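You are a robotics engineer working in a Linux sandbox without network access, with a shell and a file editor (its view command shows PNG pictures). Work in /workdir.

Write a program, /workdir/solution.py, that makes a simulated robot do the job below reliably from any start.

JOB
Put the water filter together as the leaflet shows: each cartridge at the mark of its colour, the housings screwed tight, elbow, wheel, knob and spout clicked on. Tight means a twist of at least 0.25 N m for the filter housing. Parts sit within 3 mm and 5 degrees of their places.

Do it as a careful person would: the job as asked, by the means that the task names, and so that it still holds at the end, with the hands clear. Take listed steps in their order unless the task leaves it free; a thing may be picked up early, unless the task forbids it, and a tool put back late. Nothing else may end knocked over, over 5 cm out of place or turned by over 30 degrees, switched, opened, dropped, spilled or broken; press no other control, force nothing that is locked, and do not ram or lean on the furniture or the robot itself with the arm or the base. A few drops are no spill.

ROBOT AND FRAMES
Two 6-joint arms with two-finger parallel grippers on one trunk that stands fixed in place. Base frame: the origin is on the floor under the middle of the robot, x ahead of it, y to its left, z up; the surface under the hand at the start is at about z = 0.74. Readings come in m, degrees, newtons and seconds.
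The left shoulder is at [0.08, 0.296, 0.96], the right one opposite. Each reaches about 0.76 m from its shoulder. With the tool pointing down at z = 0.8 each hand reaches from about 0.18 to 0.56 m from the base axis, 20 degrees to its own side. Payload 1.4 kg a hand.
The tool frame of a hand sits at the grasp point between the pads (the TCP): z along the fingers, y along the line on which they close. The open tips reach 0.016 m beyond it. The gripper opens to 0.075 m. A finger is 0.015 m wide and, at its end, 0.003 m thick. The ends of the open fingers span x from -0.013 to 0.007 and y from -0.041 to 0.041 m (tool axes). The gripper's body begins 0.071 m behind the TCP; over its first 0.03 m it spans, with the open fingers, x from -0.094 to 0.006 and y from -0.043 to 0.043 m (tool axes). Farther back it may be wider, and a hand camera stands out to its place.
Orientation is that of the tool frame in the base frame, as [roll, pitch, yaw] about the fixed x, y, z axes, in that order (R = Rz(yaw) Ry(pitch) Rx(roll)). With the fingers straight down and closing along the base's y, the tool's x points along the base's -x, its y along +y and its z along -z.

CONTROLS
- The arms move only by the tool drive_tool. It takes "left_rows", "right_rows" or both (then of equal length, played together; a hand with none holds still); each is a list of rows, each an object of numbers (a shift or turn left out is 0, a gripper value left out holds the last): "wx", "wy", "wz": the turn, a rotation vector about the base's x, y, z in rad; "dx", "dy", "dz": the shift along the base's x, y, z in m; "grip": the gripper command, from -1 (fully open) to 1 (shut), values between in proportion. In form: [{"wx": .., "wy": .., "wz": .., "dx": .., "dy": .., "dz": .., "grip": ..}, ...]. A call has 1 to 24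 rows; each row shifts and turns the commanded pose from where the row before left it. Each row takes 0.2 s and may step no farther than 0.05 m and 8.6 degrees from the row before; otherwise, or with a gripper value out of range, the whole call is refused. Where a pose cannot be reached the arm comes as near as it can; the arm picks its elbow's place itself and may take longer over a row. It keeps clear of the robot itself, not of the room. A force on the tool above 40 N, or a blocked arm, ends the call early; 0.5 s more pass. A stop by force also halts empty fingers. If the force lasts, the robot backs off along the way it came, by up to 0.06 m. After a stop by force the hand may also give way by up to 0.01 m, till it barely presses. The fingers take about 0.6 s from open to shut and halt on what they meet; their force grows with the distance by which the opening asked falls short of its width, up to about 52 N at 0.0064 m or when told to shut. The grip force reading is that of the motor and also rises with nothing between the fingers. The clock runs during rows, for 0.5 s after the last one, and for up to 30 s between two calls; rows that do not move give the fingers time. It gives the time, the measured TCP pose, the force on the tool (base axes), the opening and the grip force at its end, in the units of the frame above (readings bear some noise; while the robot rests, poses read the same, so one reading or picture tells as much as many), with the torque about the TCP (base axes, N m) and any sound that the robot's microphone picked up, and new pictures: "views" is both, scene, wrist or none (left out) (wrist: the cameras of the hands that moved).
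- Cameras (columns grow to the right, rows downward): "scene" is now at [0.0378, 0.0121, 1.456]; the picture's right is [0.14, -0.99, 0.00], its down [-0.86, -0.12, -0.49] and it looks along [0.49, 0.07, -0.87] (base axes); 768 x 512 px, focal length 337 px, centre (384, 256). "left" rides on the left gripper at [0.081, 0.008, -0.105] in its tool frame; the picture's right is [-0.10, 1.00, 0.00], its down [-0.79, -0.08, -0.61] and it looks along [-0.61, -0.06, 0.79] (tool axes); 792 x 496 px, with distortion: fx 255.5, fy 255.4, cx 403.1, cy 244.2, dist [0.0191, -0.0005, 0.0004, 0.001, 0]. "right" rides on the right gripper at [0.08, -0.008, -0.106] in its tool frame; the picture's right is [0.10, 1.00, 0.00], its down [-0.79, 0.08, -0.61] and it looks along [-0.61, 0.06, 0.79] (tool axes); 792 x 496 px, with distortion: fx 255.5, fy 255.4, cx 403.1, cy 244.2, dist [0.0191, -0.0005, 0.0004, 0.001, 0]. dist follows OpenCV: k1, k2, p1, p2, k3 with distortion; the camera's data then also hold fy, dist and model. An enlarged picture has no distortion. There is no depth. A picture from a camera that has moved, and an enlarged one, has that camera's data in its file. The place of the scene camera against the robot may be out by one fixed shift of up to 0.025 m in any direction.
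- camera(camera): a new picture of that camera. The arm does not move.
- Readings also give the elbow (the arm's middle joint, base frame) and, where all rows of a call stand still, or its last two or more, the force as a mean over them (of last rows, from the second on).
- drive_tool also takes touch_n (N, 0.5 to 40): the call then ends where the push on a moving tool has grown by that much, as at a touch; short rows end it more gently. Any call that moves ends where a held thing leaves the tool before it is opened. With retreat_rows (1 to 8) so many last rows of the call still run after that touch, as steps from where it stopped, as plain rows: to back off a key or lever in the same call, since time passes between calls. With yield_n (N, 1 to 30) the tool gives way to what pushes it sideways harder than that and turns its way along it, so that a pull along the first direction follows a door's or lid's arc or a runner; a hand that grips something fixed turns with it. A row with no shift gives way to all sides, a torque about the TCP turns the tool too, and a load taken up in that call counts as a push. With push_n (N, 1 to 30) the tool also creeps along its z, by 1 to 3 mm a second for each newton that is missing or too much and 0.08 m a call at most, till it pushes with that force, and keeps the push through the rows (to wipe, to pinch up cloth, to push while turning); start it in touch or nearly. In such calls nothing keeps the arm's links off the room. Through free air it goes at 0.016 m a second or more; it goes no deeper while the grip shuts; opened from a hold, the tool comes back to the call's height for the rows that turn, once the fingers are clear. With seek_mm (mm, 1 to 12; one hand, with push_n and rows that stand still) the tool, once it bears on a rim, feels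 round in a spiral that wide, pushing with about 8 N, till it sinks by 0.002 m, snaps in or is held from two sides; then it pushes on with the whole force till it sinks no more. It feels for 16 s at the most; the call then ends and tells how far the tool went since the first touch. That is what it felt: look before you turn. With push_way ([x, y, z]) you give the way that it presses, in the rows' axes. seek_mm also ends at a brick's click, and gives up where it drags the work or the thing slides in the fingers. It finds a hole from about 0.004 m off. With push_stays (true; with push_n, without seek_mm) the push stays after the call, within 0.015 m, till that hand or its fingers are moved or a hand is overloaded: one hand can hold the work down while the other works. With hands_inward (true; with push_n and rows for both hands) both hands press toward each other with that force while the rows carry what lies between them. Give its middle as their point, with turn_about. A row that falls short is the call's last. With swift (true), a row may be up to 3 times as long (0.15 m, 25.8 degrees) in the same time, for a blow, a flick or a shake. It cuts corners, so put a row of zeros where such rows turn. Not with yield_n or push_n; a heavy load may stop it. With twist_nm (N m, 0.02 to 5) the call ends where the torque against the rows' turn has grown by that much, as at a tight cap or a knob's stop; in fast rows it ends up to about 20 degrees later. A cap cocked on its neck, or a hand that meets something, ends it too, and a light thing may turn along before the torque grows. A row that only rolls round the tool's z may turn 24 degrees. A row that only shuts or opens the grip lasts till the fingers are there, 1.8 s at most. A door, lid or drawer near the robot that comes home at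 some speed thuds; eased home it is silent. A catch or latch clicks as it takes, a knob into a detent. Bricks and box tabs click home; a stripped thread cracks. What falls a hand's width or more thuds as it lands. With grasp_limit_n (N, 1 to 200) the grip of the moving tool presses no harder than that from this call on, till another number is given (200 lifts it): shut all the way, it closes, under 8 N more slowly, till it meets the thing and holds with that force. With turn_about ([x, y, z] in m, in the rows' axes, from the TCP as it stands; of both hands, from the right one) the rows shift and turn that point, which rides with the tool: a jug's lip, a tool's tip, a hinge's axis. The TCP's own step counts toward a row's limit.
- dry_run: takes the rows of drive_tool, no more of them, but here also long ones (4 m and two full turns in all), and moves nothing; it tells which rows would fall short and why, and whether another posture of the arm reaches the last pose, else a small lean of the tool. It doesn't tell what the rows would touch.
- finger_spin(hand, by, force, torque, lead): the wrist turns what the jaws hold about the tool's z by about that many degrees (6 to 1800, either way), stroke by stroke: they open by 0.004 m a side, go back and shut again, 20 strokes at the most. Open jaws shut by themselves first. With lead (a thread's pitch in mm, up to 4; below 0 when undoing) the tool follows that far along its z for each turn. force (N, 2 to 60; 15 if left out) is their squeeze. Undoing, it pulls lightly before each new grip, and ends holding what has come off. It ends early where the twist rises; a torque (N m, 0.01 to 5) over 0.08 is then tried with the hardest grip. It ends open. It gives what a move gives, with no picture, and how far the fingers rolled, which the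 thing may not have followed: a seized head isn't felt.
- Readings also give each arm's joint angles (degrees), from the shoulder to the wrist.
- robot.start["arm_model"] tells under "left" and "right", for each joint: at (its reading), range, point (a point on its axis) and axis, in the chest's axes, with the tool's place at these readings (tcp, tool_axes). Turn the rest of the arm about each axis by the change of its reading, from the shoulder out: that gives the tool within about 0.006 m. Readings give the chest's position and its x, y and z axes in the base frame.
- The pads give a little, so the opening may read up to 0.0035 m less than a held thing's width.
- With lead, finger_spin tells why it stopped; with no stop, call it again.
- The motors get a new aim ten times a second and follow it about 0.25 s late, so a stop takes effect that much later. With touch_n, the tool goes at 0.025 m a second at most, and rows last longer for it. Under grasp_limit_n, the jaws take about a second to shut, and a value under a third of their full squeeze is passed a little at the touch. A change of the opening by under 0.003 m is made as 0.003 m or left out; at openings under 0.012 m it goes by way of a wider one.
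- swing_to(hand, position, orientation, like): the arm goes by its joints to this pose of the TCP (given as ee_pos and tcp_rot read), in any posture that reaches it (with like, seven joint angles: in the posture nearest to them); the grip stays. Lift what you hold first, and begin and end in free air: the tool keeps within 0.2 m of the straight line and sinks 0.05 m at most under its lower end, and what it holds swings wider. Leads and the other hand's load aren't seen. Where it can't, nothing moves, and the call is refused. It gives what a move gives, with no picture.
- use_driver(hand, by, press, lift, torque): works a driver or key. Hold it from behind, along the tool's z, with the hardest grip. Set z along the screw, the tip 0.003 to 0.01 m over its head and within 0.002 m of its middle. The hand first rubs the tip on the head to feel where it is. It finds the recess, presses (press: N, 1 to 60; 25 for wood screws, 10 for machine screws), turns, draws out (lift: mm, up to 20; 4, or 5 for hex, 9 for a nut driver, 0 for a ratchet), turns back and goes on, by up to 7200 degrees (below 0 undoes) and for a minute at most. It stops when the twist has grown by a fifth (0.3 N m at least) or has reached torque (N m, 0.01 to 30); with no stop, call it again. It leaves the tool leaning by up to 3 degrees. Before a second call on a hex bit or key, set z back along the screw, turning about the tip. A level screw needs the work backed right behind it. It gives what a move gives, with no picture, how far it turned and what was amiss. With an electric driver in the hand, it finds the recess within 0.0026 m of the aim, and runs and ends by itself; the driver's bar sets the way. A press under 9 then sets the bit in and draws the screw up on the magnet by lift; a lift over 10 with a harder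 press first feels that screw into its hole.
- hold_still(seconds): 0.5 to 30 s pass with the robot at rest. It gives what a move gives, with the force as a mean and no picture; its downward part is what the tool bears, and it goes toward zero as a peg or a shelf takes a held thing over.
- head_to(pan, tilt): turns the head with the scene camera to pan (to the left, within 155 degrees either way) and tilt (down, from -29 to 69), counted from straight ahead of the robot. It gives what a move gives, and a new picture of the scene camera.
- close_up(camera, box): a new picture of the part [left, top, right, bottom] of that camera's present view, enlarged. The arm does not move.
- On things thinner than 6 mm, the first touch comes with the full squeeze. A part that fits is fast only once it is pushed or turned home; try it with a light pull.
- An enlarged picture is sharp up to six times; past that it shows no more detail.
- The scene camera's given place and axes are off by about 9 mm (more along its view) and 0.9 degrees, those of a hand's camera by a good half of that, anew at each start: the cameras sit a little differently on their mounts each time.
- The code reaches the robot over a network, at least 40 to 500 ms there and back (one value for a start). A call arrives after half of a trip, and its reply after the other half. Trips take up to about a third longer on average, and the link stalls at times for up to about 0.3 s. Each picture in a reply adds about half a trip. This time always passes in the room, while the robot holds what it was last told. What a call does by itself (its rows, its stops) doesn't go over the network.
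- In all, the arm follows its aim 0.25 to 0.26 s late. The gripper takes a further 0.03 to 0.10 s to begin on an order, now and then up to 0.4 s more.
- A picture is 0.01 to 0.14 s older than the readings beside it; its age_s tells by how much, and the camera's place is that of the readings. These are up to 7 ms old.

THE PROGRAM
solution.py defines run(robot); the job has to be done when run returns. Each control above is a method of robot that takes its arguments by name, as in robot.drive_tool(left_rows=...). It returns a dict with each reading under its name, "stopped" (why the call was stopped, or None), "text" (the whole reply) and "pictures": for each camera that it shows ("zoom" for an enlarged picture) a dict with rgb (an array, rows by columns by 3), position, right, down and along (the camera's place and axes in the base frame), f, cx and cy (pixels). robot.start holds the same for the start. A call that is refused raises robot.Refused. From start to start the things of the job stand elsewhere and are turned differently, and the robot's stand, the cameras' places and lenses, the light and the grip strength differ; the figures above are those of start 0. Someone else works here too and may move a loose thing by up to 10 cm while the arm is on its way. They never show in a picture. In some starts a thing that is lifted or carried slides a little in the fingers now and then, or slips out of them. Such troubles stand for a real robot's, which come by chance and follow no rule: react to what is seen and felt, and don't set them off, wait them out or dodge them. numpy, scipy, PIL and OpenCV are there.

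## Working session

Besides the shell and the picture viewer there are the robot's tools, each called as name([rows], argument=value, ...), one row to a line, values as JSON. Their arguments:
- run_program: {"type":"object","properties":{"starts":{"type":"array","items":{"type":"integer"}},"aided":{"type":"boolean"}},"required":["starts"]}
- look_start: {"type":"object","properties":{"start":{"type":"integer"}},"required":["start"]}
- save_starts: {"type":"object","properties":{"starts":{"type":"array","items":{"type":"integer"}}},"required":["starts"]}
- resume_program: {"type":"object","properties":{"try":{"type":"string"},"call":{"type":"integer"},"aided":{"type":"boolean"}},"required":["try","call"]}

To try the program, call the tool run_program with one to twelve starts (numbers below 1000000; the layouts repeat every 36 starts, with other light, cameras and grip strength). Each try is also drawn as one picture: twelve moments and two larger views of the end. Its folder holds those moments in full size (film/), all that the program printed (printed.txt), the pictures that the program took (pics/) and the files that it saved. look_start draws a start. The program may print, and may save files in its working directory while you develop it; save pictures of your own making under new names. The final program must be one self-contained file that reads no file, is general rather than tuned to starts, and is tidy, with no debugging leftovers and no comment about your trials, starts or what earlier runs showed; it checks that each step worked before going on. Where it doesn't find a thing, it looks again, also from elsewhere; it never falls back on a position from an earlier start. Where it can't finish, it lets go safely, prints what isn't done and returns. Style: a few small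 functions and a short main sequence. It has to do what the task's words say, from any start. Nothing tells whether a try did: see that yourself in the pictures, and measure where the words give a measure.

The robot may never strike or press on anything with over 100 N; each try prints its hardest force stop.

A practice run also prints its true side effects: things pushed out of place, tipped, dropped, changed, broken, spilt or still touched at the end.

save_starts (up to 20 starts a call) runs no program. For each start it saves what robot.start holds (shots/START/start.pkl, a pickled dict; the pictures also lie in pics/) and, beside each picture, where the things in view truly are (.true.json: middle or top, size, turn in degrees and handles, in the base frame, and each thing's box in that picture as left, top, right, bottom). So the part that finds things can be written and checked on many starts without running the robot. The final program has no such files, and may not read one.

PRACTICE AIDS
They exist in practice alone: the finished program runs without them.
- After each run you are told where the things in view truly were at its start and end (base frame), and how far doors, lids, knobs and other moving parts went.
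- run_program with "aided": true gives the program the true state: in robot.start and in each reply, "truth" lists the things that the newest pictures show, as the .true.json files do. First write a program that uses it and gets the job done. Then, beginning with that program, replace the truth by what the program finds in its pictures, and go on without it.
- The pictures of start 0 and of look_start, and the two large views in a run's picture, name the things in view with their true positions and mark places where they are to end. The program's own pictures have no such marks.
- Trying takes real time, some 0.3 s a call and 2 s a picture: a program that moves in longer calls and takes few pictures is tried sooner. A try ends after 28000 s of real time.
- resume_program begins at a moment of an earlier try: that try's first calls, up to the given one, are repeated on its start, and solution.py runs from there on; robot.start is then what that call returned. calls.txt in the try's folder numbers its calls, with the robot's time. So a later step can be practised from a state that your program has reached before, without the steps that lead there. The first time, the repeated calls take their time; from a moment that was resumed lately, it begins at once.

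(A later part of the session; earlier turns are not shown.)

```bash
cd /workdir && cat src/parts.py; cat tmp/dev.py tmp/lg.sh exp/e21.py
```

```text
# ---------------------------------------------------------------- the kit (sizes in mm, z up as mounted)

DECK = 35
NECKS = (-100, -15, 70)
# Colours are lightness, red less green and blue less green, in logs and counted from the table's.
WHITE, BLACK, GREY, WOOD = (0.45, 0.13, -0.11), (-0.8, 0.1, -0.06), (-0.1, 0.12, -0.07), (-0.2, 0.37, -0.41)
LEAF, NAVY, SCARLET, LEMON = (-0.5, -0.41, -0.46), (-0.65, -0.14, 0.23), (-0.46, 0.75, -0.34), (-0.05, 0.3, -0.95)
UPRIGHT, INVERTED, ON_SIDE, ON_OTHER_SIDE = rx(np.radians([0, 180, 90, -90]))


class Kind:
    """A sort of thing: its shape, its colour at some dots, the ways it can lie and the ways to hold it."""

    def __init__(self, name, shape, colour, dots, lies=(UPRIGHT,), grips=(), round_=False, blanks=np.zeros((0, 3))):
        self.name, self.shape, self.colour, self.round = name, shape, np.array(colour), round_
        self.dots, self.blanks, self.corners = np.array(dots) * MM, np.array(blanks) * MM, shape.corners()
        self.middle = (self.corners.min(0) + self.corners.max(0)) / 2
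        self.radius = norm(self.corners - self.middle).max()
        self.lies = [pose(R, np.r_[-(R @ self.middle)[:2], -(self.corners @ R[2]).min()]) for R in lies]
        self.grips, self.large = list(grips), self.radius > 0.12

    def layings(self, count):
        """Its poses on a level surface, turned in so many ways where that makes a difference."""
        return np.vstack([pose(rz(circle(1 if self.round and abs(lie[2, 2]) > 0.9 else count))) @ lie for lie in self.lies])


class Grip:
    """A way to hold: the pads' point `pad` lies at `at`, the tool's axes are R, and the jaws close to `width`."""

    def __init__(self, at, R, pad, width, cost=0.0, play=18):
        self.T = shift(*at) @ pose(R) @ shift(-pad[0], 0, -pad[1])
        self.width, self.opening, self.cost = width * MM, min(75, width + play) * MM, cost
        self.at, self.pad = np.array(at) * MM, np.array([pad[0], 0, pad[1]]) * MM


def grips(at, pad, width, leans, headings=(0,), **more):
    return [Grip(at, tool_axes(h * DEG, lean * DEG), pad, width, **more) for h in headings for lean in leans]


def hoop(radius, *heights):
    return np.vstack([rz(circle(8))[..., 0] * radius + z * UP for z in heights])


def base_kind():
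    shape = Shape(box((-198, 198), (-58, 58), (2, DECK - 2))).frame((0, 0, DECK - 5), (195, 55), 2, LIGHT, 1, 5)
    for x, y, r, h in [(x, 0, 5.7, 24) for x in NECKS] + [(-170, 28, 4.8, 14), (-170, -28, 2.8, 8), (160, -28, 3.8, 12)]:
        at = shift(x, y, DECK)
        shape.lathe([(0, 0), (r, 0), (r, h - 1.2), (r - 1.2, h), (0, h)], DARK, at).solids.append(Tube(0, h - 1, r, at=at))
    for x in NECKS:
        at = shift(x, 0, DECK)
        shape.lathe([(23, 16), (20.3, 16), (20.3, 0)], LIGHT, at, {1: LIGHT}).solids.append(Tube(-2, 16, 23, 20.3, at))
        shape.frame((x, -46, DECK + 0.2), (17, 7), 1, DARK)
    at = shift(160, 30, DECK)
    shape.lathe([(12, 0), (12, 22), (8, 22), (7, 21)], ANY, at, {1: ANY, 2: ANY}).solids.append(Tube(-2, 22, 12, at=at))
    dots = np.r_[lattice((-190, -140, -57, 28, 120, 188), (-48, 0, 48), DECK)]
    blanks = np.r_[lattice((-222, 222), (-40, 0, 40), DECK), lattice((-150, -50, 50, 150), (-90, 90), DECK / 2)]
    return Kind("base", shape, WHITE, dots, blanks=blanks)


def leaflet_kind():
    def on_sheet(xs, heights):
        return lattice(xs, 0, heights) @ rx(30 * DEG)

    shape = Shape(Block(np.r_[lattice((-212, 212), (1, 200), 0), on_sheet((-212, 212), 300) + (0, 1, 0)]))
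    shape.line((-208, 0, 0), (208, 0, 0), -UP, YELLOW)
    for side in (-1, 1):
        shape.line(*on_sheet(211 * side, (3, 130)), (side, 0, 0), YELLOW)
    dots = np.r_[on_sheet(np.linspace(-200, 200, 9), 9), on_sheet((-200, 200), (45, 90, 130))]
    blanks = np.r_[lattice(np.linspace(-200, 200, 7), -16, 0), on_sheet((-226, 226), (10, 50, 90))]
    return Kind("leaflet", shape, WHITE, dots, blanks=blanks)


def rest_kind():
    shape = Shape(box((-135, 135), (-22, 22), (0, 4)), *[box((-135, 135), ys, (0, 13.9)) for ys in ((-15, -9), (9, 15))])
    shape.frame((0, 0, 4), (135, 22), 3, YELLOW, 1).frame((0, 0, 0), (135, 22), 3, YELLOW, -1)
    return Kind("seal rest", shape, WOOD, lattice((-128, -90, -45, 0, 45, 90, 128), (-12, 0, 12), 14),
                blanks=lattice((-148, 148), (-15, 15), 5))


def block_kind():
    shape = Shape(Tube(0, 33, 40)).lathe([(0, 0), (40, 0), (40, 33), (0, 33)], YELLOW, creases={2: ANY})
    return Kind("spout block", shape, WOOD, np.r_[hoop(33, 33), hoop(40, 15)], round_=True)


def ring_kind():
    shape = Shape(Tube(0, 3.5, 29.3, 25.3)).lathe([(25.3, 3.5), (25.3, 0), (29.5, 0), (29.5, 3.5), (25.3, 3.5), (25.3, 0)], RED)
    ways = [way for y in (27.4, -27.4) for pad, cost in (((2.5, 12), 0), ((3, 14.8), 1))
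            for way in grips((0, y, 2), pad, 4, range(0, 51, 10), cost=cost, play=9)]
    return Kind("ring", shape, SCARLET, hoop(27.4, 3.5), grips=ways, round_=True)


def cartridge_kind(name, colour, cue):
    profile = [(6.3, 10), (6.3, 2), (8, 0), (18.9, 0), (18.9, 6), (18.3, 6), (18.3, 84), (18.9, 84), (18.9, 90), (8, 90), (6.3, 88), (6.3, 80)]
    shape = Shape(Tube(0, 90, 18.4, 8)).lathe(profile, cue, creases={1: ANY, 3: ANY, 8: ANY, 10: LIGHT}, skip=(4, 5, 6, 7))
    ways = grips((0, 0, 68), (-3, 0), 36, range(-60, 76, 15))
    return Kind(name, shape, colour, np.r_[hoop(18, 10, 45, 80), hoop(13, 0, 90)], (UPRIGHT, ON_SIDE), ways, True)


def housing_kind():
    shape = Shape(Tube(0, 16, 28.7, 24), Tube(16, 97, 27.7, 24), Tube(94, 98, 27), Tube(98, 118.5, 18.3))
    shape.lathe([(26.8, 2), (26.8, 0), (28.9, 0), (28.9, 16.2)], BLUE).band(28.9, 16.2, -1, BLUE)
    shape.lathe([(28.8, 16.2), (27.8, 94.3)], ANY).band(27.7, 94.3, 1, BLUE)
    shape.lathe([(27.7, 94.3), (27.7, 97.4), (27, 98.9), (18.5, 98.9), (18.5, 117.5), (17.3, 119), (0, 119)], BLUE)
    ways = [way for lean in range(-120, 121, 15) for way in grips((0, 0, 76), (-3, 0), 56, [lean], cost=max(0, lean - 60) / 25)]
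    return Kind("housing", shape, NAVY, np.r_[hoop(28, 8, 97), hoop(18.5, 110), hoop(10, 120)], (UPRIGHT, ON_SIDE, INVERTED), ways, True)


def dial_kind(name, colour, cue, r, h, pads):
    shape = Shape(Tube(0, h - 0.5, r)).lathe([(0, 0), (r, 0), (r, h - 1.4), (r - 1.2, h), (0, h)], cue, creases={3: ANY})
    ways = [way for z, pad, cost in pads for way in grips((0, 0, z), pad, 2 * r, range(-60, 91, 10), cost=cost)]
    return Kind(name, shape, colour, np.r_[hoop(0.7 * r, 0, h), hoop(r, h / 2)], (UPRIGHT, INVERTED, ON_SIDE), ways, True)


def elbow_kind():
    at = shift(0, 0, 25) @ pose(ry(math.pi / 2))
    shape = Shape(Tube(0, 33, 9.5, 6.4), Tube(12, 33, 9.5), Tube(0, 20, 8, at=at), Tube(20, 24, 6.4, at=at))
    shape.lathe([(5.1, 10), (5.1, 1.4), (6.4, 0), (9.5, 0), (9.5, 32.2), (7.7, 34), (0, 34)], ANY, creases={1: ANY, 3: ANY})
    shape.lathe([(8, 6), (8, 20), (6.4, 20), (6.4, 24), (3.4, 24), (3.4, 22)], ANY, at, {4: LIGHT})
    ways = grips((7.25, 0, 25), (1, 10), 33.5, (-90, -75, -60, -42, -30, -15, 0, 15, 30, 45, 55, 62, 75, 90), (90, -90))
    ways += grips((2, 0, 24), (-2, 4), 19, range(-60, 61, 15), (0, 180))
    ways += [Grip((0, 0, 17), lie.T @ tool_axes(h * DEG, lean * DEG), (2, 11), 34)
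             for lie in (ON_SIDE, ON_OTHER_SIDE) for h in (0, 180) for lean in (0, 15, 30, 45)]
    dots = np.r_[hoop(9.5, 4, 17, 30), apply(at, hoop(8, 12, 19) * MM) / MM]
    return Kind("elbow", shape, GREY, dots, (ON_SIDE, ON_OTHER_SIDE, UPRIGHT), ways)


def spout_kind():
    shape = Shape(Tube(0, 40, 6), Tube(40, 66, 9), Tube(66, 126, 4))
    shape.lathe([(0, 0), (6, 0), (6, 40), (9, 40), (9, 66), (4, 70), (4, 126)], ANY, skip=(5,))
    arch = [np.array([40 - 40 * math.cos(a), 0, 126 + 40 * math.sin(a)]) for a in np.radians(range(0, 181, 30))]
    arch.append(np.array([80, 0, 110]))
    for a, b in zip(arch, arch[1:]):
        at = pose(turn_onto(UP, b - a), a * MM)
        shape.lathe([(4, 0), (4, norm(b - a))], ANY, at).solids.append(Tube(0, norm(b - a), 4, at=at))
    shape.lathe([(0, 0), (4, 0), (4, 2)], ANY, shift(*arch[-1]))
    ways = grips((0, 0, 54), (-3, 3), 18, (-30, -15, 50, 60, 75), range(0, 360, 15))
    ways += grips((0, 0, 54), (0, 10), 18, (60, 68, 75, 90), (90, -90), cost=0.3)
    ways += grips((0, 0, 88), (-3, 3), 8, (72, 85), range(0, 360, 15), cost=1)
    ways += grips((0, 0, 88), (0, 10), 8, (72, 85), (90, -90), cost=1.3)
    return Kind("spout", shape, GREY, np.r_[hoop(9, 50, 60), hoop(4, 85, 110), arch + lattice(0, 4.5, 0), arch - lattice(0, 4.5, 0)], (ON_SIDE, ON_OTHER_SIDE), ways)


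BASE, LEAFLET, REST, BLOCK = base_kind(), leaflet_kind(), rest_kind(), block_kind()
RING, HOUSING, ELBOW, SPOUT = ring_kind(), housing_kind(), elbow_kind(), spout_kind()
CARTRIDGES = [cartridge_kind("white cartridge", WHITE, ANY), cartridge_kind("black cartridge", BLACK, DARK),
              cartridge_kind("green cartridge", LEAF, GREEN)]
WHEEL = dial_kind("wheel", LEMON, YELLOW, 13.7, 13, [(8, (2, 12), 0)])
KNOB = dial_kind("knob", BLACK, DARK, 14.7, 22, [(13, (0, 8), 0), (15, (1, 10), 0.3)])
# Ways to hold a part that stands on its seat, in order to turn it there.
HANDLES = {HOUSING: grips((0, 0, 113.5), (0, 8), 37.4, (20, 30, 40, 50), range(0, 360, 15), play=15),
           SPOUT: SPOUT.grips + grips((80, 0, 119), (0, 8), 8, (30, 45, 60, 75), range(0, 360, 15), cost=0.3)}
# Ways to press a part home, where not all will do; a ring is pushed down by a fingertip on either side of its neck.
PRESSES = {SPOUT: [way for way in SPOUT.grips if way.width > 0.01],
           RING: [way for turn in range(-45, 46, 15)
                  for way in grips((0, 0, 4.5), (0, 16), 51, (0, 15, 30), (turn, turn + 180), cost=abs(turn) / 15, play=0)]}


def finger_shape(width):
    """The fingers' edges as the hand's camera sees them, in the tool's frame."""
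    shape = Shape()
    for side in (1, -1):
        back = [(6.2, side * (width / 2 + t), z) for z, t in zip((9, 2, -8, -16, -26, -36, -46), (3.7, 5.1, 6.6, 9.1, 13.4, 17.6, 21.8))]
        face = [(x, side * (width / 2 - 0.8 - x * 0.058), z) for x, z in ((-2, 13.2), (-6, 11.9), (-11, 7.8), (-17, 3.7), (-25, -5.2), (-35, -16.9))]
        for chain, out in ((back, side), (face, -side)):
            for a, b in zip(chain, chain[1:]):
                shape.line(a, b, (0, out, 0), DARK)
        shape.line((6.2, side * (width / 2 + 0.4), 15.2), (6.2, side * (width / 2 + 2), 15.2), (1, 0, 1), DARK)
    return shape


# A finger in sections from tip to root: z, the x where it ends on its far side, and its thickness.
FINGER = [(16, 0, 3), (9, -11, 4), (-8, -28, 7), (-28, -46, 14.5), (-48, -62, 23)]
PALM = Shape(box((-85, -3), (-43, 43), (-85, -65)), box((-92, -73), (-18, 18), (-115, -85)),
             Tube(-195, -85, 29, at=shift(-44, 0, 0)), box((-20, 55), (-14, 14), (-130, -112)))


def jaws_shape(width):
    shape = Shape()
    for side in (1, -1):
        rings = [[(x, side * (width / 2 + y), z) for x, y in ((6.5, -0.5), (6.5, t + 0.5), (far, -0.5), (far, t * 0.7))]
                 for z, far, t in FINGER]
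        shape.solids += [Block(a + b) for a, b in zip(rings, rings[1:])]
        shape.solids.append(box((-94, 6), (side * width / 2, side * (width / 2 + 26)), (-65, -48)))
    return shape


def hand_probes():
    """Balls that wrap the hand: place, side of the finger that each rides on, and radius."""
    balls = []
    for side in (1, -1):
        for z in (16, 12, 6, -1, -8, -18, -28, -38, -48):
            far, t = [np.interp(-z, *np.array(FINGER)[:, [0, k]].T * [[-1], [1]]) for k in (1, 2)]
            for x in np.linspace(6.2, far, 2 + int(-far / 14)):
                balls += [(x, side * y, z, side, max(0, -z * 0.04)) for y in (0, t * (1 - 0.3 * (6.2 - x) / (6.2 - far)))]
        balls += [(x, side * y, -58, side, 8) for x in np.linspace(-87, -1, 8) for y in (7, 17)]
    balls += [(x, y, -76, 0, 12) for x in np.linspace(-80, -8, 5) for y in np.linspace(-32, 32, 5)]
    balls += [(-44, 0, z, 0, 33) for z in (-110, -140, -170)] + [(-80, 0, -100, 0, 23)]
    balls += [(x, 0, -121, 0, 12) for x in (0, 20, 40, 60)] + [(88, y, -117, 0, 20) for y in (-7, 7)]
    balls = np.array(balls, float)
    return balls[:, :3] * MM, balls[:, 3], balls[:, 4] * MM


PROBES, PROBE_SIDES, PROBE_RADII = hand_probes()
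import json,pickle,glob,sys,time,os
for f in ('geom','vision','parts','arm','survey','plan','work','job'):
    if os.path.exists(f'/workdir/src/{f}.py'): exec(compile(open(f'/workdir/src/{f}.py').read(),f,'exec'))
sys.path.insert(0,'/workdir/tmp')
from mont import mont
np.set_printoptions(precision=2,suppress=True,linewidth=200)
def loadpic(f):
    p=json.load(open(f.replace('.png','.json')));p['rgb']=cv2.imread(f)[:,:,::-1].copy();return p
def loadview(f):
    p=loadpic(f);return View(p,camera_pose(p))
def draw(view,shape,X,im=None,k=1):
    t=Trace(view,shape,X,X[:3,3],gap=5)
    if im is None:
        im=view.rgb[:,:,::-1].copy()
        if k!=1: im=cv2.resize(im,None,fx=k,fy=k,interpolation=cv2.INTER_CUBIC)
    o,c=t.match(2)
    for uv,oo,cc in zip(t.uv,o,c):
        cv2.circle(im,tuple((((uv+0.5)*k-0.5)*8).round().astype(int)),8,(0,255,0) if abs(oo)<1.3 and cc>.3 else (0,0,255),-1,cv2.LINE_AA,3)
    return im
from scipy.spatial import cKDTree
def bundle(maker,D,keys,views,Xs,iters=8,spread=doubt(8,2.5),reaches=None,guess=None,sig=2.0):
    D=dict(D);Xs=list(Xs);guess=guess or list(Xs)
    for it in range(iters):
        reach=(reaches or [12,10,8,6,4,3,2,2,2,2,2,2])[it]
        S=maker(D);Ss=[maker({**D,k:D[k]+0.01}) for k in keys]
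        H=np.eye(len(keys))/sig**2;g=np.zeros(len(keys));keep=[];res=[]
        for i,v in enumerate(views):
            piv=Xs[i][:3,3]
            t=Trace(v,S,Xs[i],piv);o,c=t.match(reach)
            Jd=np.zeros((len(o),len(keys)))
            for j,s in enumerate(Ss):
                t2=Trace(v,s,Xs[i],piv)
                d,ix=cKDTree(np.c_[t2.points,t2.normal*1e-3]).query(np.c_[t.points,t.normal*1e-3])
                Jd[:,j]=np.where(d<1e-4,((t2.uv[ix]-t.uv)*t.normal).sum(1)/0.01,0)
            w=c/(1+(o/(0.5*reach))**2)**2
            P=np.linalg.inv(spread@spread.T)
            A=t.J.T@(t.J*w[:,None])+P;Bm=t.J.T@(Jd*w[:,None]);b=t.J.T@(w*o)-P@step_between(guess[i],Xs[i],piv)
            Ai=np.linalg.inv(A)
            H+=Jd.T@(Jd*w[:,None])-Bm.T@Ai@Bm;g+=Jd.T@(w*o)-Bm.T@Ai@b
            keep.append((Ai,Bm,b,piv));res.append(np.mean((abs(o)<1)&(c>.3)))
        dd=np.linalg.solve(H,g)
        for j,k in enumerate(keys):D[k]+=dd[j]
        for i,(Ai,Bm,b,piv) in enumerate(keep): Xs[i]=nudged(Xs[i],Ai@(b-Bm@dd),piv)
    sd=np.sqrt(np.diag(np.linalg.inv(H)))
    print('share',np.array(res));print(', '.join('%s=%.2f(%.2f)'%(k,D[k],s) for k,s in zip(keys,sd)))
    return D,Xs
class Fake:
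    def __init__(s,n): s.start=pickle.load(open(f'/workdir/shots/{n}/start.pkl','rb'))
def fakecell(n,run=None):
    cell=Cell(Fake(n))
    if run:
        th,ar=pickle.load(open(f'/workdir/runs/{run}/cell.pkl','rb'))[:2]
        for t,(_,X) in zip(cell.things,th): t.local=X
    for arm in cell.arms:
        arm.q=arm.aim=arm.joints(pose(tool_axes(1.4*SIDE[arm.name]),(0.12,0.58*SIDE[arm.name],1.0)))
    return cell

def truthcell(n):
    cell=fakecell(n);th={}
    for c in ('scene','left','right'):
        for t in json.load(open(f'/workdir/shots/{n}/pics/000_{c}.true.json'))['things']: th[(t['name'],tuple(t['centre']))]=t
    names={'filter base':[cell.base],'sealing ring':list(cell.rings),'sediment cartridge':cell.cartridges[:1],'carbon cartridge':cell.cartridges[1:2],'mineral cartridge':cell.cartridges[2:],
      'filter housing':list(cell.housings),'inlet elbow':[cell.elbow],'month wheel':[cell.wheel],'flow knob':[cell.knob],'swan neck spout':[cell.spout],'seal rest':[cell.rest],'spout block':[cell.block],'water filter leaflet':[cell.leaflet]}
    for (name,c),t in th.items():
        x=names[name].pop(0);k=x.kind;yaw=t['yaw']*DEG;c=np.array(c)
        if k is SPOUT:
            d=rz(yaw-math.pi/2)[:,0];x.local=pose(rz(yaw-math.pi/2),(c-0.0415*d)*[1,1,0]+UP*TABLE)@shift(-1.3,0,4)@pose(ry(4*DEG));continue
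        if k is LEAFLET: x.local=pose(rz(yaw),c*[1,1,0]+UP*TABLE)@shift(0,-96,0);continue
        if t['tilt']>45 and k is ELBOW:
            lie=k.lies[1];assert lie[2,1]<-.9;R=rz(yaw+math.pi)
        elif t['tilt']>45:
            lie=k.lies[1];R=rz(yaw-bearing(lie[:3,2]))
        else: lie=k.lies[0];R=rz(yaw)
        x.local=pose(R,c*[1,1,0]+UP*(TABLE+(0.014 if k is RING else 0)))@lie
    if cell.block.local is None and cell.spout.local is not None: cell.block.local=pose(p=cell.spout.X[:3,3]*[1,1,0]+UP*TABLE)
    if cell.leaflet.local is None: cell.leaflet.local=pose(rz(-math.pi/2),cell.base.X[:3,3]+[0.17,0,0])
    cell.outline=ConvexHull([(0.21,0.74),(0.21,-0.57),(0.93,0.74),(0.93,-0.57)]).equations
    return cell

def loadcell(run,name='cell.pkl'):
    cell=fakecell(int(run.split('start')[1])%36);th,ar,cell.outline=pickle.load(open(f'/workdir/runs/{run}/{name}','rb'))
    for t,(_,X) in zip(cell.things,th): t.local=X
    for a,x in zip(cell.arms,ar): a.errors,a.q,a.width,a.mount=x;a.aim=a.q
    return cell
def desc(T):
    h = np.cross(T[:3, 1], UP)
    return 'h%.0f l%.0f' % (bearing(h) / DEG, math.atan2(T[:3, 2] @ unit(h), -T[2, 2]) / DEG)
import re
def runpics(run):
    """call number -> picture file"""
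    L=pickle.load(open(f'/workdir/runs/{run}/log.pkl','rb'))
    calls=[i+1 for i,l in enumerate(L) if l and l[0] in('camera','close_up','head_to')]
    files=sorted(glob.glob(f'/workdir/runs/{run}/pics/*.png'),key=lambda f:int(os.path.basename(f).split('_')[0]))
    files=[f for f in files if not os.path.basename(f).startswith('000')]
    assert len(files)==len(calls),(len(files),len(calls))
    return L,dict(zip(calls,files))
def runview(cell,L,P,n):
    """view of call n with calibrated pose"""
    name,k,r=L[n-1];cam=k['camera'];p=loadpic(P[n])
    last=next(l[2] for l in L[:n][::-1] if l and l[0]=='drive_tool')
    for a in cell.arms:a.note(last)
    eye=cell.head if cam=='scene' else cell.arms[cam=='right']
    return eye,View(p,camera_pose(p)@cell.head.mount if cam=='scene' else eye.camera(),eye.screens())
def ckcell(run,i):
    st=pickle.load(open(f'/workdir/runs/{run}/ck%02d.pkl'%i,'rb'));cell=fakecell(int(run.split('start')[1])%36)
    cell.outline=st['outline'];cell.head.mount=st['head'][0]
    for a,x in zip(cell.arms,st['arms']): a.errors,a.sightings,a.aim,a.mount=x[:4];a.q=a.aim;a.picture={**x[4],'rgb':np.zeros(x[4]['rgb'],np.uint8)}
    for t,(l,o) in zip(cell.things,st['things']): t.local,t.carrier=l,cell.base if o else None
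    return cell
#!/bin/bash
grep -v "fit \(find\|sight\)" /workdir/runs/$1/log.txt | cut -c1-${W:-200}


def trials(thing, seat, depth, offs):
    base = thing.cell.base
    arm, turned = fetch(thing, seat, depth)
    say('POSTURE', thing.kind.name, arm.name, desc(arm.tool()))
    for off in offs:
        X0 = base.X @ turned
        X = shift(*off, 0) @ X0
        b0 = base.X
        o = descend(arm, X, depth)
        h = coax(arm, X)
        end = (arm.held.X - X0)[:3, 3]
        line_up(arm, turned, depth + 0.022)
        say('TRIAL', thing.kind.name, 'aim', np.array(off), 'landed', o / MM + np.r_[off, 0], 'end', end / MM, 'OK' if h < depth / 2 else 'fail', 'base moved', step_between(b0, base.X, X0[:3, 3])[:3] / MM)
    insert(arm, turned, depth)
    if thing.kind in CARTRIDGES:
        push_home(arm, turned, 10)
    else:
        push_home(arm, turned, 31)
    let_go(arm, base)
    thing.local = turned
    say('RESULT', thing.kind.name, thing.fast, measure(arm, thing, turned, 3) / np.repeat((MM, DEG), 3))


def run(robot):
    cell = Cell(robot)
    DEV['draw'] = False
    get_ready(cell)
    if any(t.local is None for t in cell.things):
        say('missing', [t.kind.name for t in cell.things if t.local is None])
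    plan = steps(cell)
    n = start_no()
    for i in ((4, 10), (9, 11), (11, 12), (3, 10))[n % 4]:
        f, thing, seat = plan[i]
        say('=== STEP', i, thing.kind.name)
        offs = [(0, 0)] + [tuple(2.2 * rz(a + n)[:2, 0]) for a in circle(4)]
        try:
            if thing.local is not None:
                trials(thing, seat, f.keywords['depth'], offs)
        except Setback as e:
            say('SETBACK', e)
            if any(a.held for a in cell.arms): break
```

```bash
cd /workdir && cat src/vision.py
```

```text
# ---------------------------------------------------------------- shapes

# An edge's cue is the mix of log colours that is higher on the thing's side of it; ANY takes every contrast.
ANY, LIGHT, DARK, RED, GREEN, BLUE, YELLOW = range(7)
CUES = np.array([[0, 0, 0], [0.6, 0.3, 0.1], [-0.33, -0.34, -0.33], [1, -1, 0], [-0.6, 1.2, -0.6],
                 [-1, 0, 0.7], [1, 0, -1]], np.float32)


class Tube:
    """A solid or hollow cylinder along the z of its frame, sized in mm."""

    def __init__(self, z0, z1, outer, inner=0.0, at=np.eye(4)):
        self.back, (self.z0, self.z1, self.outer, self.inner) = inv(at), np.array([z0, z1, outer, inner]) * MM
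        heights = np.linspace(self.z0, self.z1, 2 + int((z1 - z0) / 20))
        rim = rz(circle(12 if outer > 5 else 4))[..., 0] * self.outer
        self.corners = apply(at, np.vstack([rim + z * UP for z in heights]))

    def hides(self, points, eye):
        p = apply(self.back, points)
        d = apply(self.back, eye) - p
        dz = np.where(np.abs(d[:, 2]) < 1e-9, 1e-9, d[:, 2])
        t = np.sort([(self.z0 + 0.3 * MM - p[:, 2]) / dz, (self.z1 - 0.3 * MM - p[:, 2]) / dz], axis=0).clip(0, 1)
        a, b, c = (d[:, :2] ** 2).sum(1) + 1e-12, (p[:, :2] * d[:, :2]).sum(1), (p[:, :2] ** 2).sum(1)

        def within(r):
            root = np.sqrt(np.maximum(b * b - a * (c - r * r), 0))
            return np.maximum(np.minimum((root - b) / a, t[1]) - np.maximum((-root - b) / a, t[0]), 0)

        hollow = within(self.inner + 0.3 * MM) if self.inner else 0
        return within(self.outer - 0.3 * MM) - hollow > 1e-5

    def distance(self, points):
        p = apply(self.back, points)
        r = np.hypot(p[:, 0], p[:, 1])
        a = np.maximum(r - self.outer, (self.inner or -1) - r)
        b = np.maximum(self.z0 - p[:, 2], p[:, 2] - self.z1)
        return np.hypot(np.maximum(a, 0), np.maximum(b, 0)) + np.minimum(np.maximum(a, b), 0)


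class Block:
    """The convex hull of some points given in mm."""

    def __init__(self, corners):
        self.corners = np.array(corners, float) * MM
        self.planes = np.unique(ConvexHull(self.corners).equations.round(6), axis=0)

    def hides(self, points, eye):
        start = points @ self.planes[:, :3].T + self.planes[:, 3]
        rate = self.planes[:, :3] @ eye + self.planes[:, 3] - start
        t = -start / np.where(np.abs(rate) < 1e-12, 1e-12, rate)
        return np.where(rate < 0, t, 0).max(1) + 1e-4 < np.where(rate >= 0, t, 1).min(1).clip(max=1)

    def distance(self, points):
        return (points @ self.planes[:, :3].T + self.planes[:, 3]).max(1)


def lattice(xs, ys, zs):
    return np.stack(np.meshgrid(xs, ys, zs), -1).reshape(-1, 3)


def box(xs, ys, zs):
    return Block(lattice(xs, ys, zs))


class Shape:
    """The edges that a thing shows, and the solids that hide other edges or stand in a hand's way."""

    def __init__(self, *solids):
        self.rims, self.walls, self.lines, self.solids = [], [], [], list(solids)

    def lathe(self, profile, cue, at=np.eye(4), creases=(), skip=()):
        """A turned surface. Its profile (radius, height in mm) runs upwards on the outside."""
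        p = np.array(profile, float) * MM
        normals = unit(np.diff(p, axis=0)[:, ::-1] * [1, -1])
        for i, n in enumerate(normals):
            if n[0] > 0.5 and norm(p[i + 1] - p[i]) > 2.5 * MM:
                self.walls.append((at, p[i], p[i + 1], n, cue))
            if i and i not in skip:
                self.rims.append((at, p[i], normals[i - 1], n, cue, dict(creases).get(i)))
        return self

    def band(self, radius, height, side, cue):
        """A change of colour round a cylinder; the cue's colour lies above it (side 1) or below (-1)."""
        self.rims.append((np.eye(4), np.array([radius, height]) * MM, np.array([1, side * 1e-3]), np.array([1.0, 0]), None, cue))
        return self

    def line(self, a, b, out, cue, faces=None, rounding=0.0):
        """A straight edge; with two face normals it shows only as an outline."""
        self.lines.append((np.array(a) * MM, np.array(b) * MM, unit(out), cue, faces, rounding * MM))
        return self

    def frame(self, middle, half, inset, cue, side=None, rounding=0.0):
        """The sides of a level rectangle; with side 1 or -1 they are the top or bottom edges of a slab."""
        for out in rz(circle(4))[..., 0]:
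            way = np.cross(UP, out)
            at, way = middle + out * (np.abs(out[:2]) @ half), way * (np.abs(way[:2]) @ half - inset)
            self.line(at - way, at + way, out + UP * (side or 0), cue, side and (out, UP * side), rounding)
        return self

    def corners(self):
        return np.vstack([solid.corners for solid in self.solids])

    def edges(self, eye, pitch):
        """Points about `pitch` (rad) apart on the edges seen from the eye: place, tangent, outward, cue."""
        found = [np.zeros((0, 10))]

        def add(at, p, tangent, out, cue):
            rows = np.empty((len(p), 10))
            rows[:, :3], rows[:, 9] = apply(at, p), cue
            rows[:, 3:6], rows[:, 6:9] = tangent @ at[:3, :3].T, out @ at[:3, :3].T
            found.append(rows)

        def spread(a, b, e):
            n = int(min(60, max(2, norm(unit(a - e) - unit(b - e)) / pitch)))
            return a + (b - a) * ((np.arange(n) + 0.7) / (n + 0.4))[:, None]

        for at, (r, z), n0, n1, cue, crease in self.rims:
            e = apply(inv(at), eye)
            radial = rz(circle(int(min(90, max(10, 5.5 * r / norm(e - z * UP) / pitch)))))[..., 0]
            p, tangent = radial * r + z * UP, radial[:, [1, 0, 2]] * [-1, 1, 0]
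            sight = unit(e - p)
            f0, f1 = [(sight * radial).sum(1) * n[0] + sight[:, 2] * n[1] for n in (n0, n1)]
            if cue is not None and n0[0] * n1[1] - n0[1] * n1[0] > 0:
                k = f0 * f1 < 0
                add(at, p[k], tangent[k], radial[k] * (n0 + n1)[0] + UP * (n0 + n1)[1], cue)
            if crease is not None:
                k = np.minimum(f0, f1) > 0.1
                add(at, p[k], tangent[k], radial[k] * (n1 - n0)[0] + UP * (n1 - n0)[1], crease)
        for at, (r0, z0), (r1, z1), n, cue in self.walls:
            e = apply(inv(at), eye)
            c = (n[0] * r0 - n[1] * (e[2] - z0)) / (n[0] * math.hypot(e[0], e[1]) + 1e-9)
            for t in (bearing(e) + math.acos(c), bearing(e) - math.acos(c)) if abs(c) < 1 else ():
                radial = np.array([math.cos(t), math.sin(t), 0])
                a, b = radial * r0 + z0 * UP, radial * r1 + z1 * UP
                add(at, spread(a, b, e), unit(b - a), radial, cue)
        for a, b, out, cue, faces, rounding in self.lines:
            if faces is None or (faces[0] @ (eye - a)) * (faces[1] @ (eye - a)) < 0:
                n = unit(np.cross(b - a, eye - a)) if rounding else out
                add(np.eye(4), spread(a, b, eye) + n * np.sign(n @ out) * rounding, unit(b - a), out, cue)
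        return np.vstack(found)


def hidden(bodies, points, eye):
    """Which points the bodies, a shape and its pose each, hide from the eye."""
    mask = np.zeros(len(points), bool)
    for shape, T in bodies:
        back = inv(T)
        p, e = apply(back, points), apply(back, eye)
        for solid in shape.solids:
            mask |= solid.hides(p, e)
    return mask


def gaps(bodies, points, reach=0.11):
    """The distance of each point from the nearest body, up to the reach."""
    flat = points.reshape(-1, 3)
    gap = np.full(len(flat), reach)
    for shape, T in bodies:
        corners = apply(T, shape.corners())
        near = np.flatnonzero(((flat > corners.min(0) - reach) & (flat < corners.max(0) + reach)).all(1))
        if len(near):
            p = apply(inv(T), flat[near])
            gap[near] = np.min([gap[near]] + [solid.distance(p) for solid in shape.solids], 0)
    return gap.reshape(points.shape[:-1])


# ---------------------------------------------------------------- fitting shapes to pictures


def camera_pose(picture):
    R = np.array([picture["right"], picture["down"], picture["along"]]).T
    return pose(Rotation.from_matrix(R).as_matrix(), picture["position"])


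class Lens:
    """A camera at a pose."""

    def __init__(self, picture, T):
        self.T, self.eye = T, T[:3, 3]
        self.f = np.array([picture["f"], picture.get("fy", picture["f"])])
        self.centre = np.array([picture["cx"], picture["cy"]]) - 0.5
        self.dist = picture.get("dist", [0] * 4)[:4]
        self.size = np.array(picture["rgb"].shape[1::-1])

    def pixels(self, points):
        p = (np.asarray(points) - self.eye) @ self.T[:3, :3]
        x, y = np.moveaxis(p[..., :2] / np.maximum(p[..., 2:], 1e-4), -1, 0).clip(-3, 3)
        k1, k2, p1, p2 = self.dist
        r = x * x + y * y
        k = 1 + k1 * r + k2 * r * r
        return np.stack([x * k + 2 * p1 * x * y + p2 * (r + 2 * x * x),
                         y * k + p1 * (r + 2 * y * y) + 2 * p2 * x * y], -1) * self.f + self.centre

    def shows(self, points, border=4):
        uv = self.pixels(points)
        return ((uv > border) & (uv < self.size - 1 - border)).all(-1)


class View(Lens):
    """A picture, and the bodies that hid things when it was taken."""

    def __init__(self, picture, T, screens=()):
        super().__init__(picture, T)
        self.picture, self.rgb, self.screens = picture, picture["rgb"], list(screens)
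        self.log = np.log(cv2.GaussianBlur(self.rgb.astype(np.float32), (0, 0), 0.9) + 12)

    def behind(self, bodies):
        view = copy.copy(self)
        view.screens = self.screens + bodies
        return view


def sample(image, uv):
    uv = np.asarray(uv, np.float32)
    return cv2.remap(image, uv[..., 0], uv[..., 1], cv2.INTER_LINEAR, borderMode=cv2.BORDER_REPLICATE)


class Trace:
    """The visible edge points of a shape in a view, and how they move when the shape does."""

    def __init__(self, view, shape, X, pivot, gap=6):
        e = shape.edges(apply(inv(X), view.eye), gap / view.f[0])
        p = apply(X, e[:, :3])
        keep = view.shows(p)
        keep[keep] = ~hidden([(shape, X)] + view.screens, p[keep], view.eye)
        e, p = e[keep], p[keep]
        self.view, self.points, self.cue, self.uv = view, p, e[:, 9].astype(int), view.pixels(p)
        slope = np.stack([view.pixels(p + d) - self.uv for d in np.eye(3) * 1e-5], -1) / 1e-5
        along, out = [np.einsum("nij,nj->ni", slope, e[:, k:k + 3] @ X[:3, :3].T) for k in (3, 6)]
        normal = unit(along[:, ::-1] * [1, -1])
        self.normal = normal * np.where((normal * out).sum(1) < 0, -1, 1)[:, None]
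        self.motion = np.concatenate([slope, np.cross((p - pivot)[:, None], slope)], -1)
        self.J = np.einsum("ni,nij->nj", self.normal, self.motion)

    def match(self, reach):
        """For each point the offset (px) of the best edge along its normal, and how clear that edge is."""
        n = len(self.uv)
        if n == 0:
            return np.zeros(0), np.zeros(0)
        s = np.arange(-math.ceil(reach) - 2, math.ceil(reach) + 2.1, 0.5)
        line = self.uv[:, None] + self.normal[:, None] * s[:, None]
        aside = self.normal[:, None, ::-1] * [1, -1]
        colours = sum(sample(self.view.log, line + aside * k) for k in (-1.5, 0, 1.5)) / 3
        step, s = colours[:, :-4] - colours[:, 4:], s[2:-2]
        strength = np.where(self.cue[:, None] == ANY, norm(step) * 0.6, np.einsum("nsc,nc->ns", step, CUES[self.cue]))
        a, b, c = strength[:, :-2], strength[:, 1:-1], strength[:, 2:]
        clear = np.where((b >= a) & (b > c), np.maximum(b, 0) ** 2 / (b * b + 0.06 ** 2), 0)
        rank = clear * np.maximum(b, 0) ** 0.3 * np.exp(-(s[1:-1] / reach) ** 2)
        best = np.arange(n), rank.argmax(1)
        a, b, c = a[best], b[best], c[best]
        return s[1:-1][best[1]] + (0.25 * (a - c) / np.minimum(a - 2 * b + c, -1e-9)).clip(-0.5, 0.5), clear[best]


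def edge_maps(view, kinds, low, high, scale):
    """For each (cue, direction in eighths of a turn) how clear such an edge is at each place of a shrunk crop."""
    crop = cv2.resize(view.log[low[1]:high[1], low[0]:high[0]], None, fx=scale, fy=scale, interpolation=cv2.INTER_AREA)
    gx, gy = [cv2.Sobel(crop, cv2.CV_32F, *d, scale=0.25) for d in ((1, 0), (0, 1))]
    maps = []
    for cue, k in kinds:
        c, s = math.cos(k * math.pi / 4), math.sin(k * math.pi / 4)
        if cue == ANY:
            across, along = [norm(g) * np.float32(0.6) for g in (gx * c + gy * s, gy * c - gx * s)]
        else:
            x, y = gx @ CUES[cue], gy @ CUES[cue]
            across, along = x * c + y * s, np.abs(y * c - x * s)
        g = np.maximum(across - along * 0.8, 0) ** 2
        maps.append(g / (g + 0.06 ** 2))
    return maps


def search(trace, spread):
    """The step, within about three times the spread, that lays the trace best on edges, and how well it does."""
    rng = np.random.default_rng(0)
    pick = rng.permutation(len(trace.uv))[:220]
    uv, motion = trace.uv[pick], trace.motion[pick] @ spread
    sway = np.median(np.sqrt((motion ** 2).sum((1, 2))))
    scale = min(1.0, max(7 / sway, 70 / np.ptp(uv, axis=0).max().clip(1)))
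    low = np.maximum(uv.min(0) - 3 * sway - 8, 0).astype(int)
    high = np.minimum(uv.max(0) + 3 * sway + 8, trace.view.size).astype(int)
    way = np.round(bearing(-trace.normal[pick]) * 4 / math.pi).astype(int) % 8
    kinds, which = np.unique(np.c_[trace.cue[pick], way], axis=0, return_inverse=True)
    maps = edge_maps(trace.view, kinds, low, high, scale)
    uv, motion = (uv - low + 0.5) * scale, (motion * scale).reshape(-1, 6)
    tries, noise = rng.normal(size=(2500, 6)) * 1.2, 0.45
    for width in (7, 5, 3, 3, 1):
        disc = cv2.getStructuringElement(cv2.MORPH_ELLIPSE, (width, width))
        soft = np.array([cv2.GaussianBlur(cv2.dilate(m, disc), (0, 0), 0.3 * width + 0.5) for m in maps])
        at = (uv + (tries @ motion.T).reshape(len(tries), -1, 2)).astype(np.int32)
        score = soft[which.ravel(), at[..., 1].clip(0, soft.shape[1] - 1), at[..., 0].clip(0, soft.shape[2] - 1)].mean(1)
        best = tries[np.argsort(0.004 * (tries ** 2).sum(1) - score)[:40]]
        tries = np.vstack([best, best.repeat(30, 0) + rng.normal(size=(1200, 6)) * noise])
        noise *= 0.55
    return spread @ best[0], score.max()


def doubt(shifts, turns, axes=np.eye(3)):
    """A spread of poses: so many mm along, and degrees about, the given axes."""
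    return np.kron(np.eye(2), axes) * np.r_[np.broadcast_to(shifts, 3) * MM, np.broadcast_to(turns, 3) * DEG]


class Fit:
    """The pose X of a shape that lays its edges on those in the views, near the guess within the spread.

    Its share is the part of the edge points that found an edge in the first view.
    """

    def __init__(self, shape, guess, views, pivot, spread, rough=True):
        self.X, self.pivot, self.share, self.count = guess, pivot, 0.0, 0
        self.covariance = spread @ spread.T
        prior = np.diag([0.0] * 6 + [1 / (0.1 * MM) ** 2])
        prior[:6, :6] = inv(self.covariance)
        X, step = guess, np.zeros(7)
        for reach in (8, 5, 3, 2, 2):
            traces = [Trace(view, shape, X, pivot) for view in views]
            if len(traces[0].uv) < 12:
                return
            if reach == 8 and rough:
                X = nudged(X, search(traces[0], spread)[0], pivot)
                continue
            offset, clear = np.concatenate([t.match(reach) for t in traces], axis=1)
            # The seventh unknown is by how much all edges lie further out than drawn.
            J = np.vstack([np.c_[t.J, t.view.f[0] / norm(t.points - t.view.eye)] for t in traces])
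            away, step[:6] = np.r_[step_between(guess, X, pivot), 0], 0
            for tolerance in (0.6 * reach, 0.4 * reach, 0.3 * reach):
                weight = 0.3 * clear / (1 + ((offset - J @ step) / tolerance) ** 2) ** 2
                covariance = inv(J.T @ (J * weight[:, None]) + prior)
                step = covariance @ (J.T @ (weight * offset) - prior @ away)
            X = nudged(X, step[:6], pivot)
        self.X, self.covariance, self.count = X, covariance[:6, :6], len(traces[0].uv)
        met = (np.abs(offset - J @ step) < np.hypot(1.3, 0.35 * MM * J[:, 6])) & (clear > 0.3)
        self.share = float(met[:self.count].mean())
```

```bash
cd /workdir && for s in 5 6 7; do echo "=== $s"; grep -v "  fit" runs/028_start$s/log.txt | grep -B4 -A5 -i "blocked" | cut -c1-200; done
```

```text
=== 5
[405 492s] press 11.5 off [-0.31 -3.31 -1.73] tilt [-0.11 -0.31 -0.06] F [-1.1 -0.6  8.4] M [ 0.03 -0.05  0.03] w 28.8
[406 493s] press 13.0 off [ 0.06 -3.44 -1.9 ] tilt [ 0.09 -0.3  -0.06] F [2.9 0.8 9.9] M [0.05 0.   0.02] w 28.8
[407 494s] press 14.5 off [ 0.16 -3.95 -2.51] tilt [-0.1  -0.31 -0.16] F [ 1.7  0.6 13. ] M [ 0.03 -0.04 -0.02] w 28.8
[408 494s] press 16.0 off [ 0.39 -4.98 -3.25] tilt [-0.5  -0.4  -0.11] F [ 2.1  0.5 14. ] M [ 0.02 -0.04  0.02] w 28.8
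[409 496s]   !! drive_tool stopped in row 1 (right hand): the arm was blocked; the commanded pose is now the measured one {'heard': 'snap'}
[409 496s] SETBACK the right arm was stopped: stopped in row 1 (right hand): the arm was blocked; the commanded pose is now the measured one
[409 496s] cpu 38.858230124
=== 6
[227 266s] press 8.5 off [-0.47  2.45 -2.27] tilt [-0.12 -0.02 -0.06] F [ 3.3 -0.7  5.8] M [-0.04 -0.07  0.02] w 28.8
[228 266s] press 10.0 off [-0.52  3.71 -3.09] tilt [ 0.17 -0.09 -0.06] F [ 6.8 -1.7  4.5] M [-0.03 -0.04  0.  ] w 28.8
[229 267s] press 11.5 off [-0.08  4.37 -4.43] tilt [ 0.39 -0.06 -0.03] F [ 2.1 -0.8  7.1] M [-0.09 -0.09 -0.02] w 28.8
[230 268s] press 13.0 off [-0.01  4.53 -4.95] tilt [ 0.29 -0.04 -0.03] F [ 4.5 -0.8  9.1] M [-0.03 -0.09 -0.01] w 28.8
[231 269s]   !! drive_tool stopped in row 1 (left hand): the arm was blocked; the commanded pose is now the measured one {}
[231 269s] SETBACK the left arm was stopped: stopped in row 1 (left hand): the arm was blocked; the commanded pose is now the measured one
[231 269s] cpu 31.358787504
=== 7
[201 312s] press 13.0 off [-0.93  3.18 -3.6 ] tilt [ 0.29 -0.06 -0.03] F [2.8 0.5 8.6] M [ 0.01 -0.01 -0.02] w 26.8
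[202 313s] press 14.5 off [ 0.27  3.87 -4.21] tilt [0.36 0.06 0.12] F [ 4.1  0.4 11.1] M [ 0.02 -0.02  0.  ] w 26.8
[203 314s] press 16.0 off [ 0.33  4.3  -4.9 ] tilt [0.45 0.09 0.02] F [ 1.  -0.3 12.1] M [ 0.03 -0.03 -0.03] w 26.8
[204 315s] press 17.5 off [ 0.07  4.33 -5.09] tilt [ 0.29 -0.05 -0.13] F [ 3.5  0.4 14.5] M [ 0.08 -0.03 -0.03] w 26.8
[205 316s]   !! drive_tool stopped in row 1 (right hand): the arm was blocked; the commanded pose is now the measured one {}
[205 316s] SETBACK the right arm was stopped: stopped in row 1 (right hand): the arm was blocked; the commanded pose is now the measured one
[205 316s] cpu 25.501256035
```

```bash
cd /workdir && grep "find\|missing\|marks" runs/028_start0/log.txt | cut -c1-170; echo; grep "find\|missing\|marks\|white\|SETB" runs/028_start7/log.txt | cut -c1-170 | head -40
```

```text
[6 13s]   fit find base share 0.92 n 331 at [548.42 145.99 754.12] step [-16.07  -5.47  16.11] [-1.04 -0.94  0.03] sd [1.05 0.39 1.3 ]
[8 13s]   fit find leaflet share 0.96 n 104 at [674.67  41.49 741.86] step [-4.55  6.03  1.6 ] [ 0.23  0.15 -1.68] sd [1.05 0.63 1.03]
[9 13s]   fit find seal rest share 0.88 n 134 at [361.01 189.59 739.86] step [ 5.04 -2.43 -0.14] [0.12 0.24 1.61] sd [0.57 0.41 1.27]
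[10 13s]   fit find spout block share 0.97 n 133 at [ 576.21 -123.11  739.33] step [ 0.04 -0.13 -0.39] [-0.42  0.2  -0.1 ] sd [0.94 0.26 1.22]
[11 13s]   fit find ring share 0.98 n 129 at [358.05 279.48 754.8 ] step [-0.2  -0.24  0.55] [ 0.31 -0.66 -0.3 ] sd [0.6  0.54 1.34]
[12 13s]   fit find ring share 0.98 n 134 at [363.14  99.46 754.56] step [-0.1  -0.28  0.69] [ 0.22 -0.69  0.03] sd [0.6  0.22 1.32]
[13 13s]   fit find ring share 1.00 n 132 at [360.5  189.44 754.89] step [-0.45 -0.11  0.73] [ 0.33 -0.93 -0.27] sd [0.6  0.38 1.32]
[14 13s]   fit find housing share 0.85 n 187 at [ 442.73 -359.06  770.  ] step [-0.54  0.47  0.87] [-0.1  -0.36  0.27] sd [0.86 0.68 1.21]
[15 13s]   fit find housing share 0.74 n 216 at [ 280.43 -162.23  769.42] step [-0.53  0.45  1.09] [0.11 0.06 0.28] sd [0.41 0.37 1.05]
[16 13s]   fit find housing share 0.80 n 265 at [459.15 -83.21 769.57] step [0.05 0.04 0.72] [ 0.53 -0.09 -0.13] sd [0.55 0.2  0.94]
[22 13s]   fit find white cartridge share 0.40 n 96 at [938.95 598.21 759.66] step [1.3  0.96 0.33] [ 0.02 -0.   -1.76] sd [1.65 1.2  1.32]
[26 13s]   fit find black cartridge share 0.90 n 113 at [539.25 428.21 740.88] step [2.41 0.47 0.08] [ 0.02 -0.33 -0.02] sd [0.94 0.86 1.27]
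[27 13s]   fit find green cartridge share 0.95 n 115 at [382.07 494.73 740.66] step [ 1.07 -0.29  0.3 ] [ 0.09 -0.18 -0.02] sd [0.61 0.91 1.22]
[28 13s]   fit find wheel share 0.92 n 59 at [274.69 300.87 740.09] step [ 0.03 -0.1   0.05] [ 0.23 -0.06  0.04] sd [0.47 0.63 1.44]
[29 13s]   fit find knob share 0.89 n 73 at [354.41 -69.06 740.09] step [-0.21  0.08 -0.01] [-0.15 -0.12  0.01] sd [0.64 0.24 1.43]
[30 13s]   fit find spout share 0.78 n 102 at [ 576.56 -122.58  744.57] step [9.13 0.48 1.27] [-0.18  1.09  8.72] sd [1.35 0.48 1.37]
[31 13s]   fit find elbow share 0.92 n 79 at [390.58 428.29 749.86] step [ 0.04 -0.17  0.  ] [ 0.07 -0.09 -0.63] sd [0.72 0.85 1.41]
[39 53s]   fit find white cartridge share 0.49 n 100 at [943.42 444.54 759.21] step [-1.21 -1.43 -0.29] [-0.07 -0.    0.3 ] sd [1.68 0.78 1.34]
[47 65s]   fit find white cartridge share 0.40 n 87 at [899.55 329.93 756.26] step [-1.28 -1.45 -0.33] [ 0.02 -0.05 -0.27] sd [1.82 0.74 1.32]
[48 65s] marks [[0.43, 0.15, -0.14], [-0.83, 0.14, -0.08], [-0.23, -0.4, -0.47]]
[87 162s] missing ['white cartridge']

[5 12s]   fit find base share 0.95 n 352 at [565.52 -16.34 750.39] step [-6.76 -8.38 12.39] [ 0.09 -0.55 -1.59] sd [0.45 0.12 0.56]
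[7 12s]   fit find leaflet share 1.00 n 102 at [681.73  37.8  742.03] step [-5.59  4.46  1.71] [ 0.02  0.18 -2.17] sd [1.03 0.67 1.  ]
[8 12s]   fit find seal rest share 0.87 n 128 at [362.96 -14.59 739.85] step [ 6.99  1.41 -0.15] [0.02 0.24 1.23] sd [0.57 0.56 1.29]
[9 12s]   fit find spout block share 0.78 n 108 at [ 598.06 -311.53  739.83] step [ 0.09  0.02 -0.34] [-0.23  0.35  0.  ] sd [1.05 0.62 1.28]
[10 12s]   fit find ring share 0.98 n 115 at [ 354.82 -104.24  754.9 ] step [-0.11 -0.04  0.54] [-0.2  -0.48 -0.04] sd [0.59 0.25 1.36]
[11 12s]   fit find ring share 0.97 n 114 at [370.01  75.25 754.49] step [-0.11 -0.01  0.39] [ 0.   -0.23 -0.04] sd [0.62 0.21 1.36]
[12 12s]   fit find ring share 0.98 n 115 at [362.38 -14.55 754.74] step [-0.27 -0.14  0.5 ] [-0.04 -0.41 -0.02] sd [0.6  0.14 1.35]
[13 12s]   fit find housing share 0.81 n 141 at [ 400.62 -403.02  770.04] step [ 5.53 -1.06  0.7 ] [ 0.01  0.08 -1.71] sd [0.71 0.71 1.19]
[14 12s]   fit find housing share 0.72 n 173 at [ 363.27 -228.86  770.24] step [ 3.97 -2.87  0.54] [ 0.34  0.43 -0.82] sd [0.65 0.5  1.19]
[16 12s]   fit find housing share 0.82 n 186 at [ 238.26 -407.86  770.26] step [ 0.18 -0.5   0.74] [-0.55 -1.01  2.44] sd [0.43 0.71 1.1 ]
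[17 12s]   fit find white cartridge share 0.87 n 95 at [584.95 257.07 740.25] step [-0.47 -0.19  0.14] [-0.18  0.12 -0.1 ] sd [1.29 0.63 1.37]
[18 12s]   fit find black cartridge share 0.93 n 96 at [600.73 390.93 740.31] step [3.79 2.52 0.19] [ 0.79 -0.83 -0.09] sd [1.13 0.88 1.31]
[19 12s]   fit find green cartridge share 0.94 n 102 at [502.66 272.25 740.09] step [ 0.46 -0.19  0.09] [ 0.07 -0.43 -0.04] sd [0.9  0.55 1.33]
[20 12s]   fit find wheel share 0.91 n 56 at [251.79 235.34 740.04] step [-0.01 -0.04 -0.04] [-0.02 -0.03 -0.01] sd [0.45 0.51 1.45]
[21 12s]   fit find knob share 0.97 n 63 at [ 273.84 -147.22  739.85] step [-0.05  0.06 -0.02] [ 0.07  0.05 -0.02] sd [0.48 0.35 1.44]
[22 12s]   fit find spout share 0.78 n 95 at [ 600.45 -311.89  743.62] step [-5.43 -5.9  -0.28] [  0.21  -0.26 -10.83] sd [1.34 0.91 1.37]
[23 12s]   fit find elbow share 0.91 n 80 at [384.73 175.1  749.48] step [0.19 0.23 0.03] [0.11 0.04 0.53] sd [0.73 0.4  1.45]
[24 12s] marks [[0.42, 0.15, -0.15], [-0.85, 0.13, -0.08], [-0.27, -0.41, -0.47]]
[64 131s] === STEP 3 white cartridge
[64 131s] take white cartridge left h-13 l61 [ 0.  0. 68.]
[68 140s]   fit look white cartridge share 0.92 n 97 at [583.23 255.04 740.87] step [-1.14 -1.59  0.63] [-0.56  0.74 -0.22] sd [1.57 0.42 0.27]
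[70 142s]   fit look white cartridge share 0.00 n 0 at [583.23 255.04 740.87] step [ 0. -0. -0.] [ 0. -0.  0.] sd [1.5 1.5 1. ]
[70 142s] SETBACK the white cartridge is not where it was
[205 316s] SETBACK the right arm was stopped: stopped in row 1 (right hand): the arm was blocked; the commanded pose is now the measured one
```

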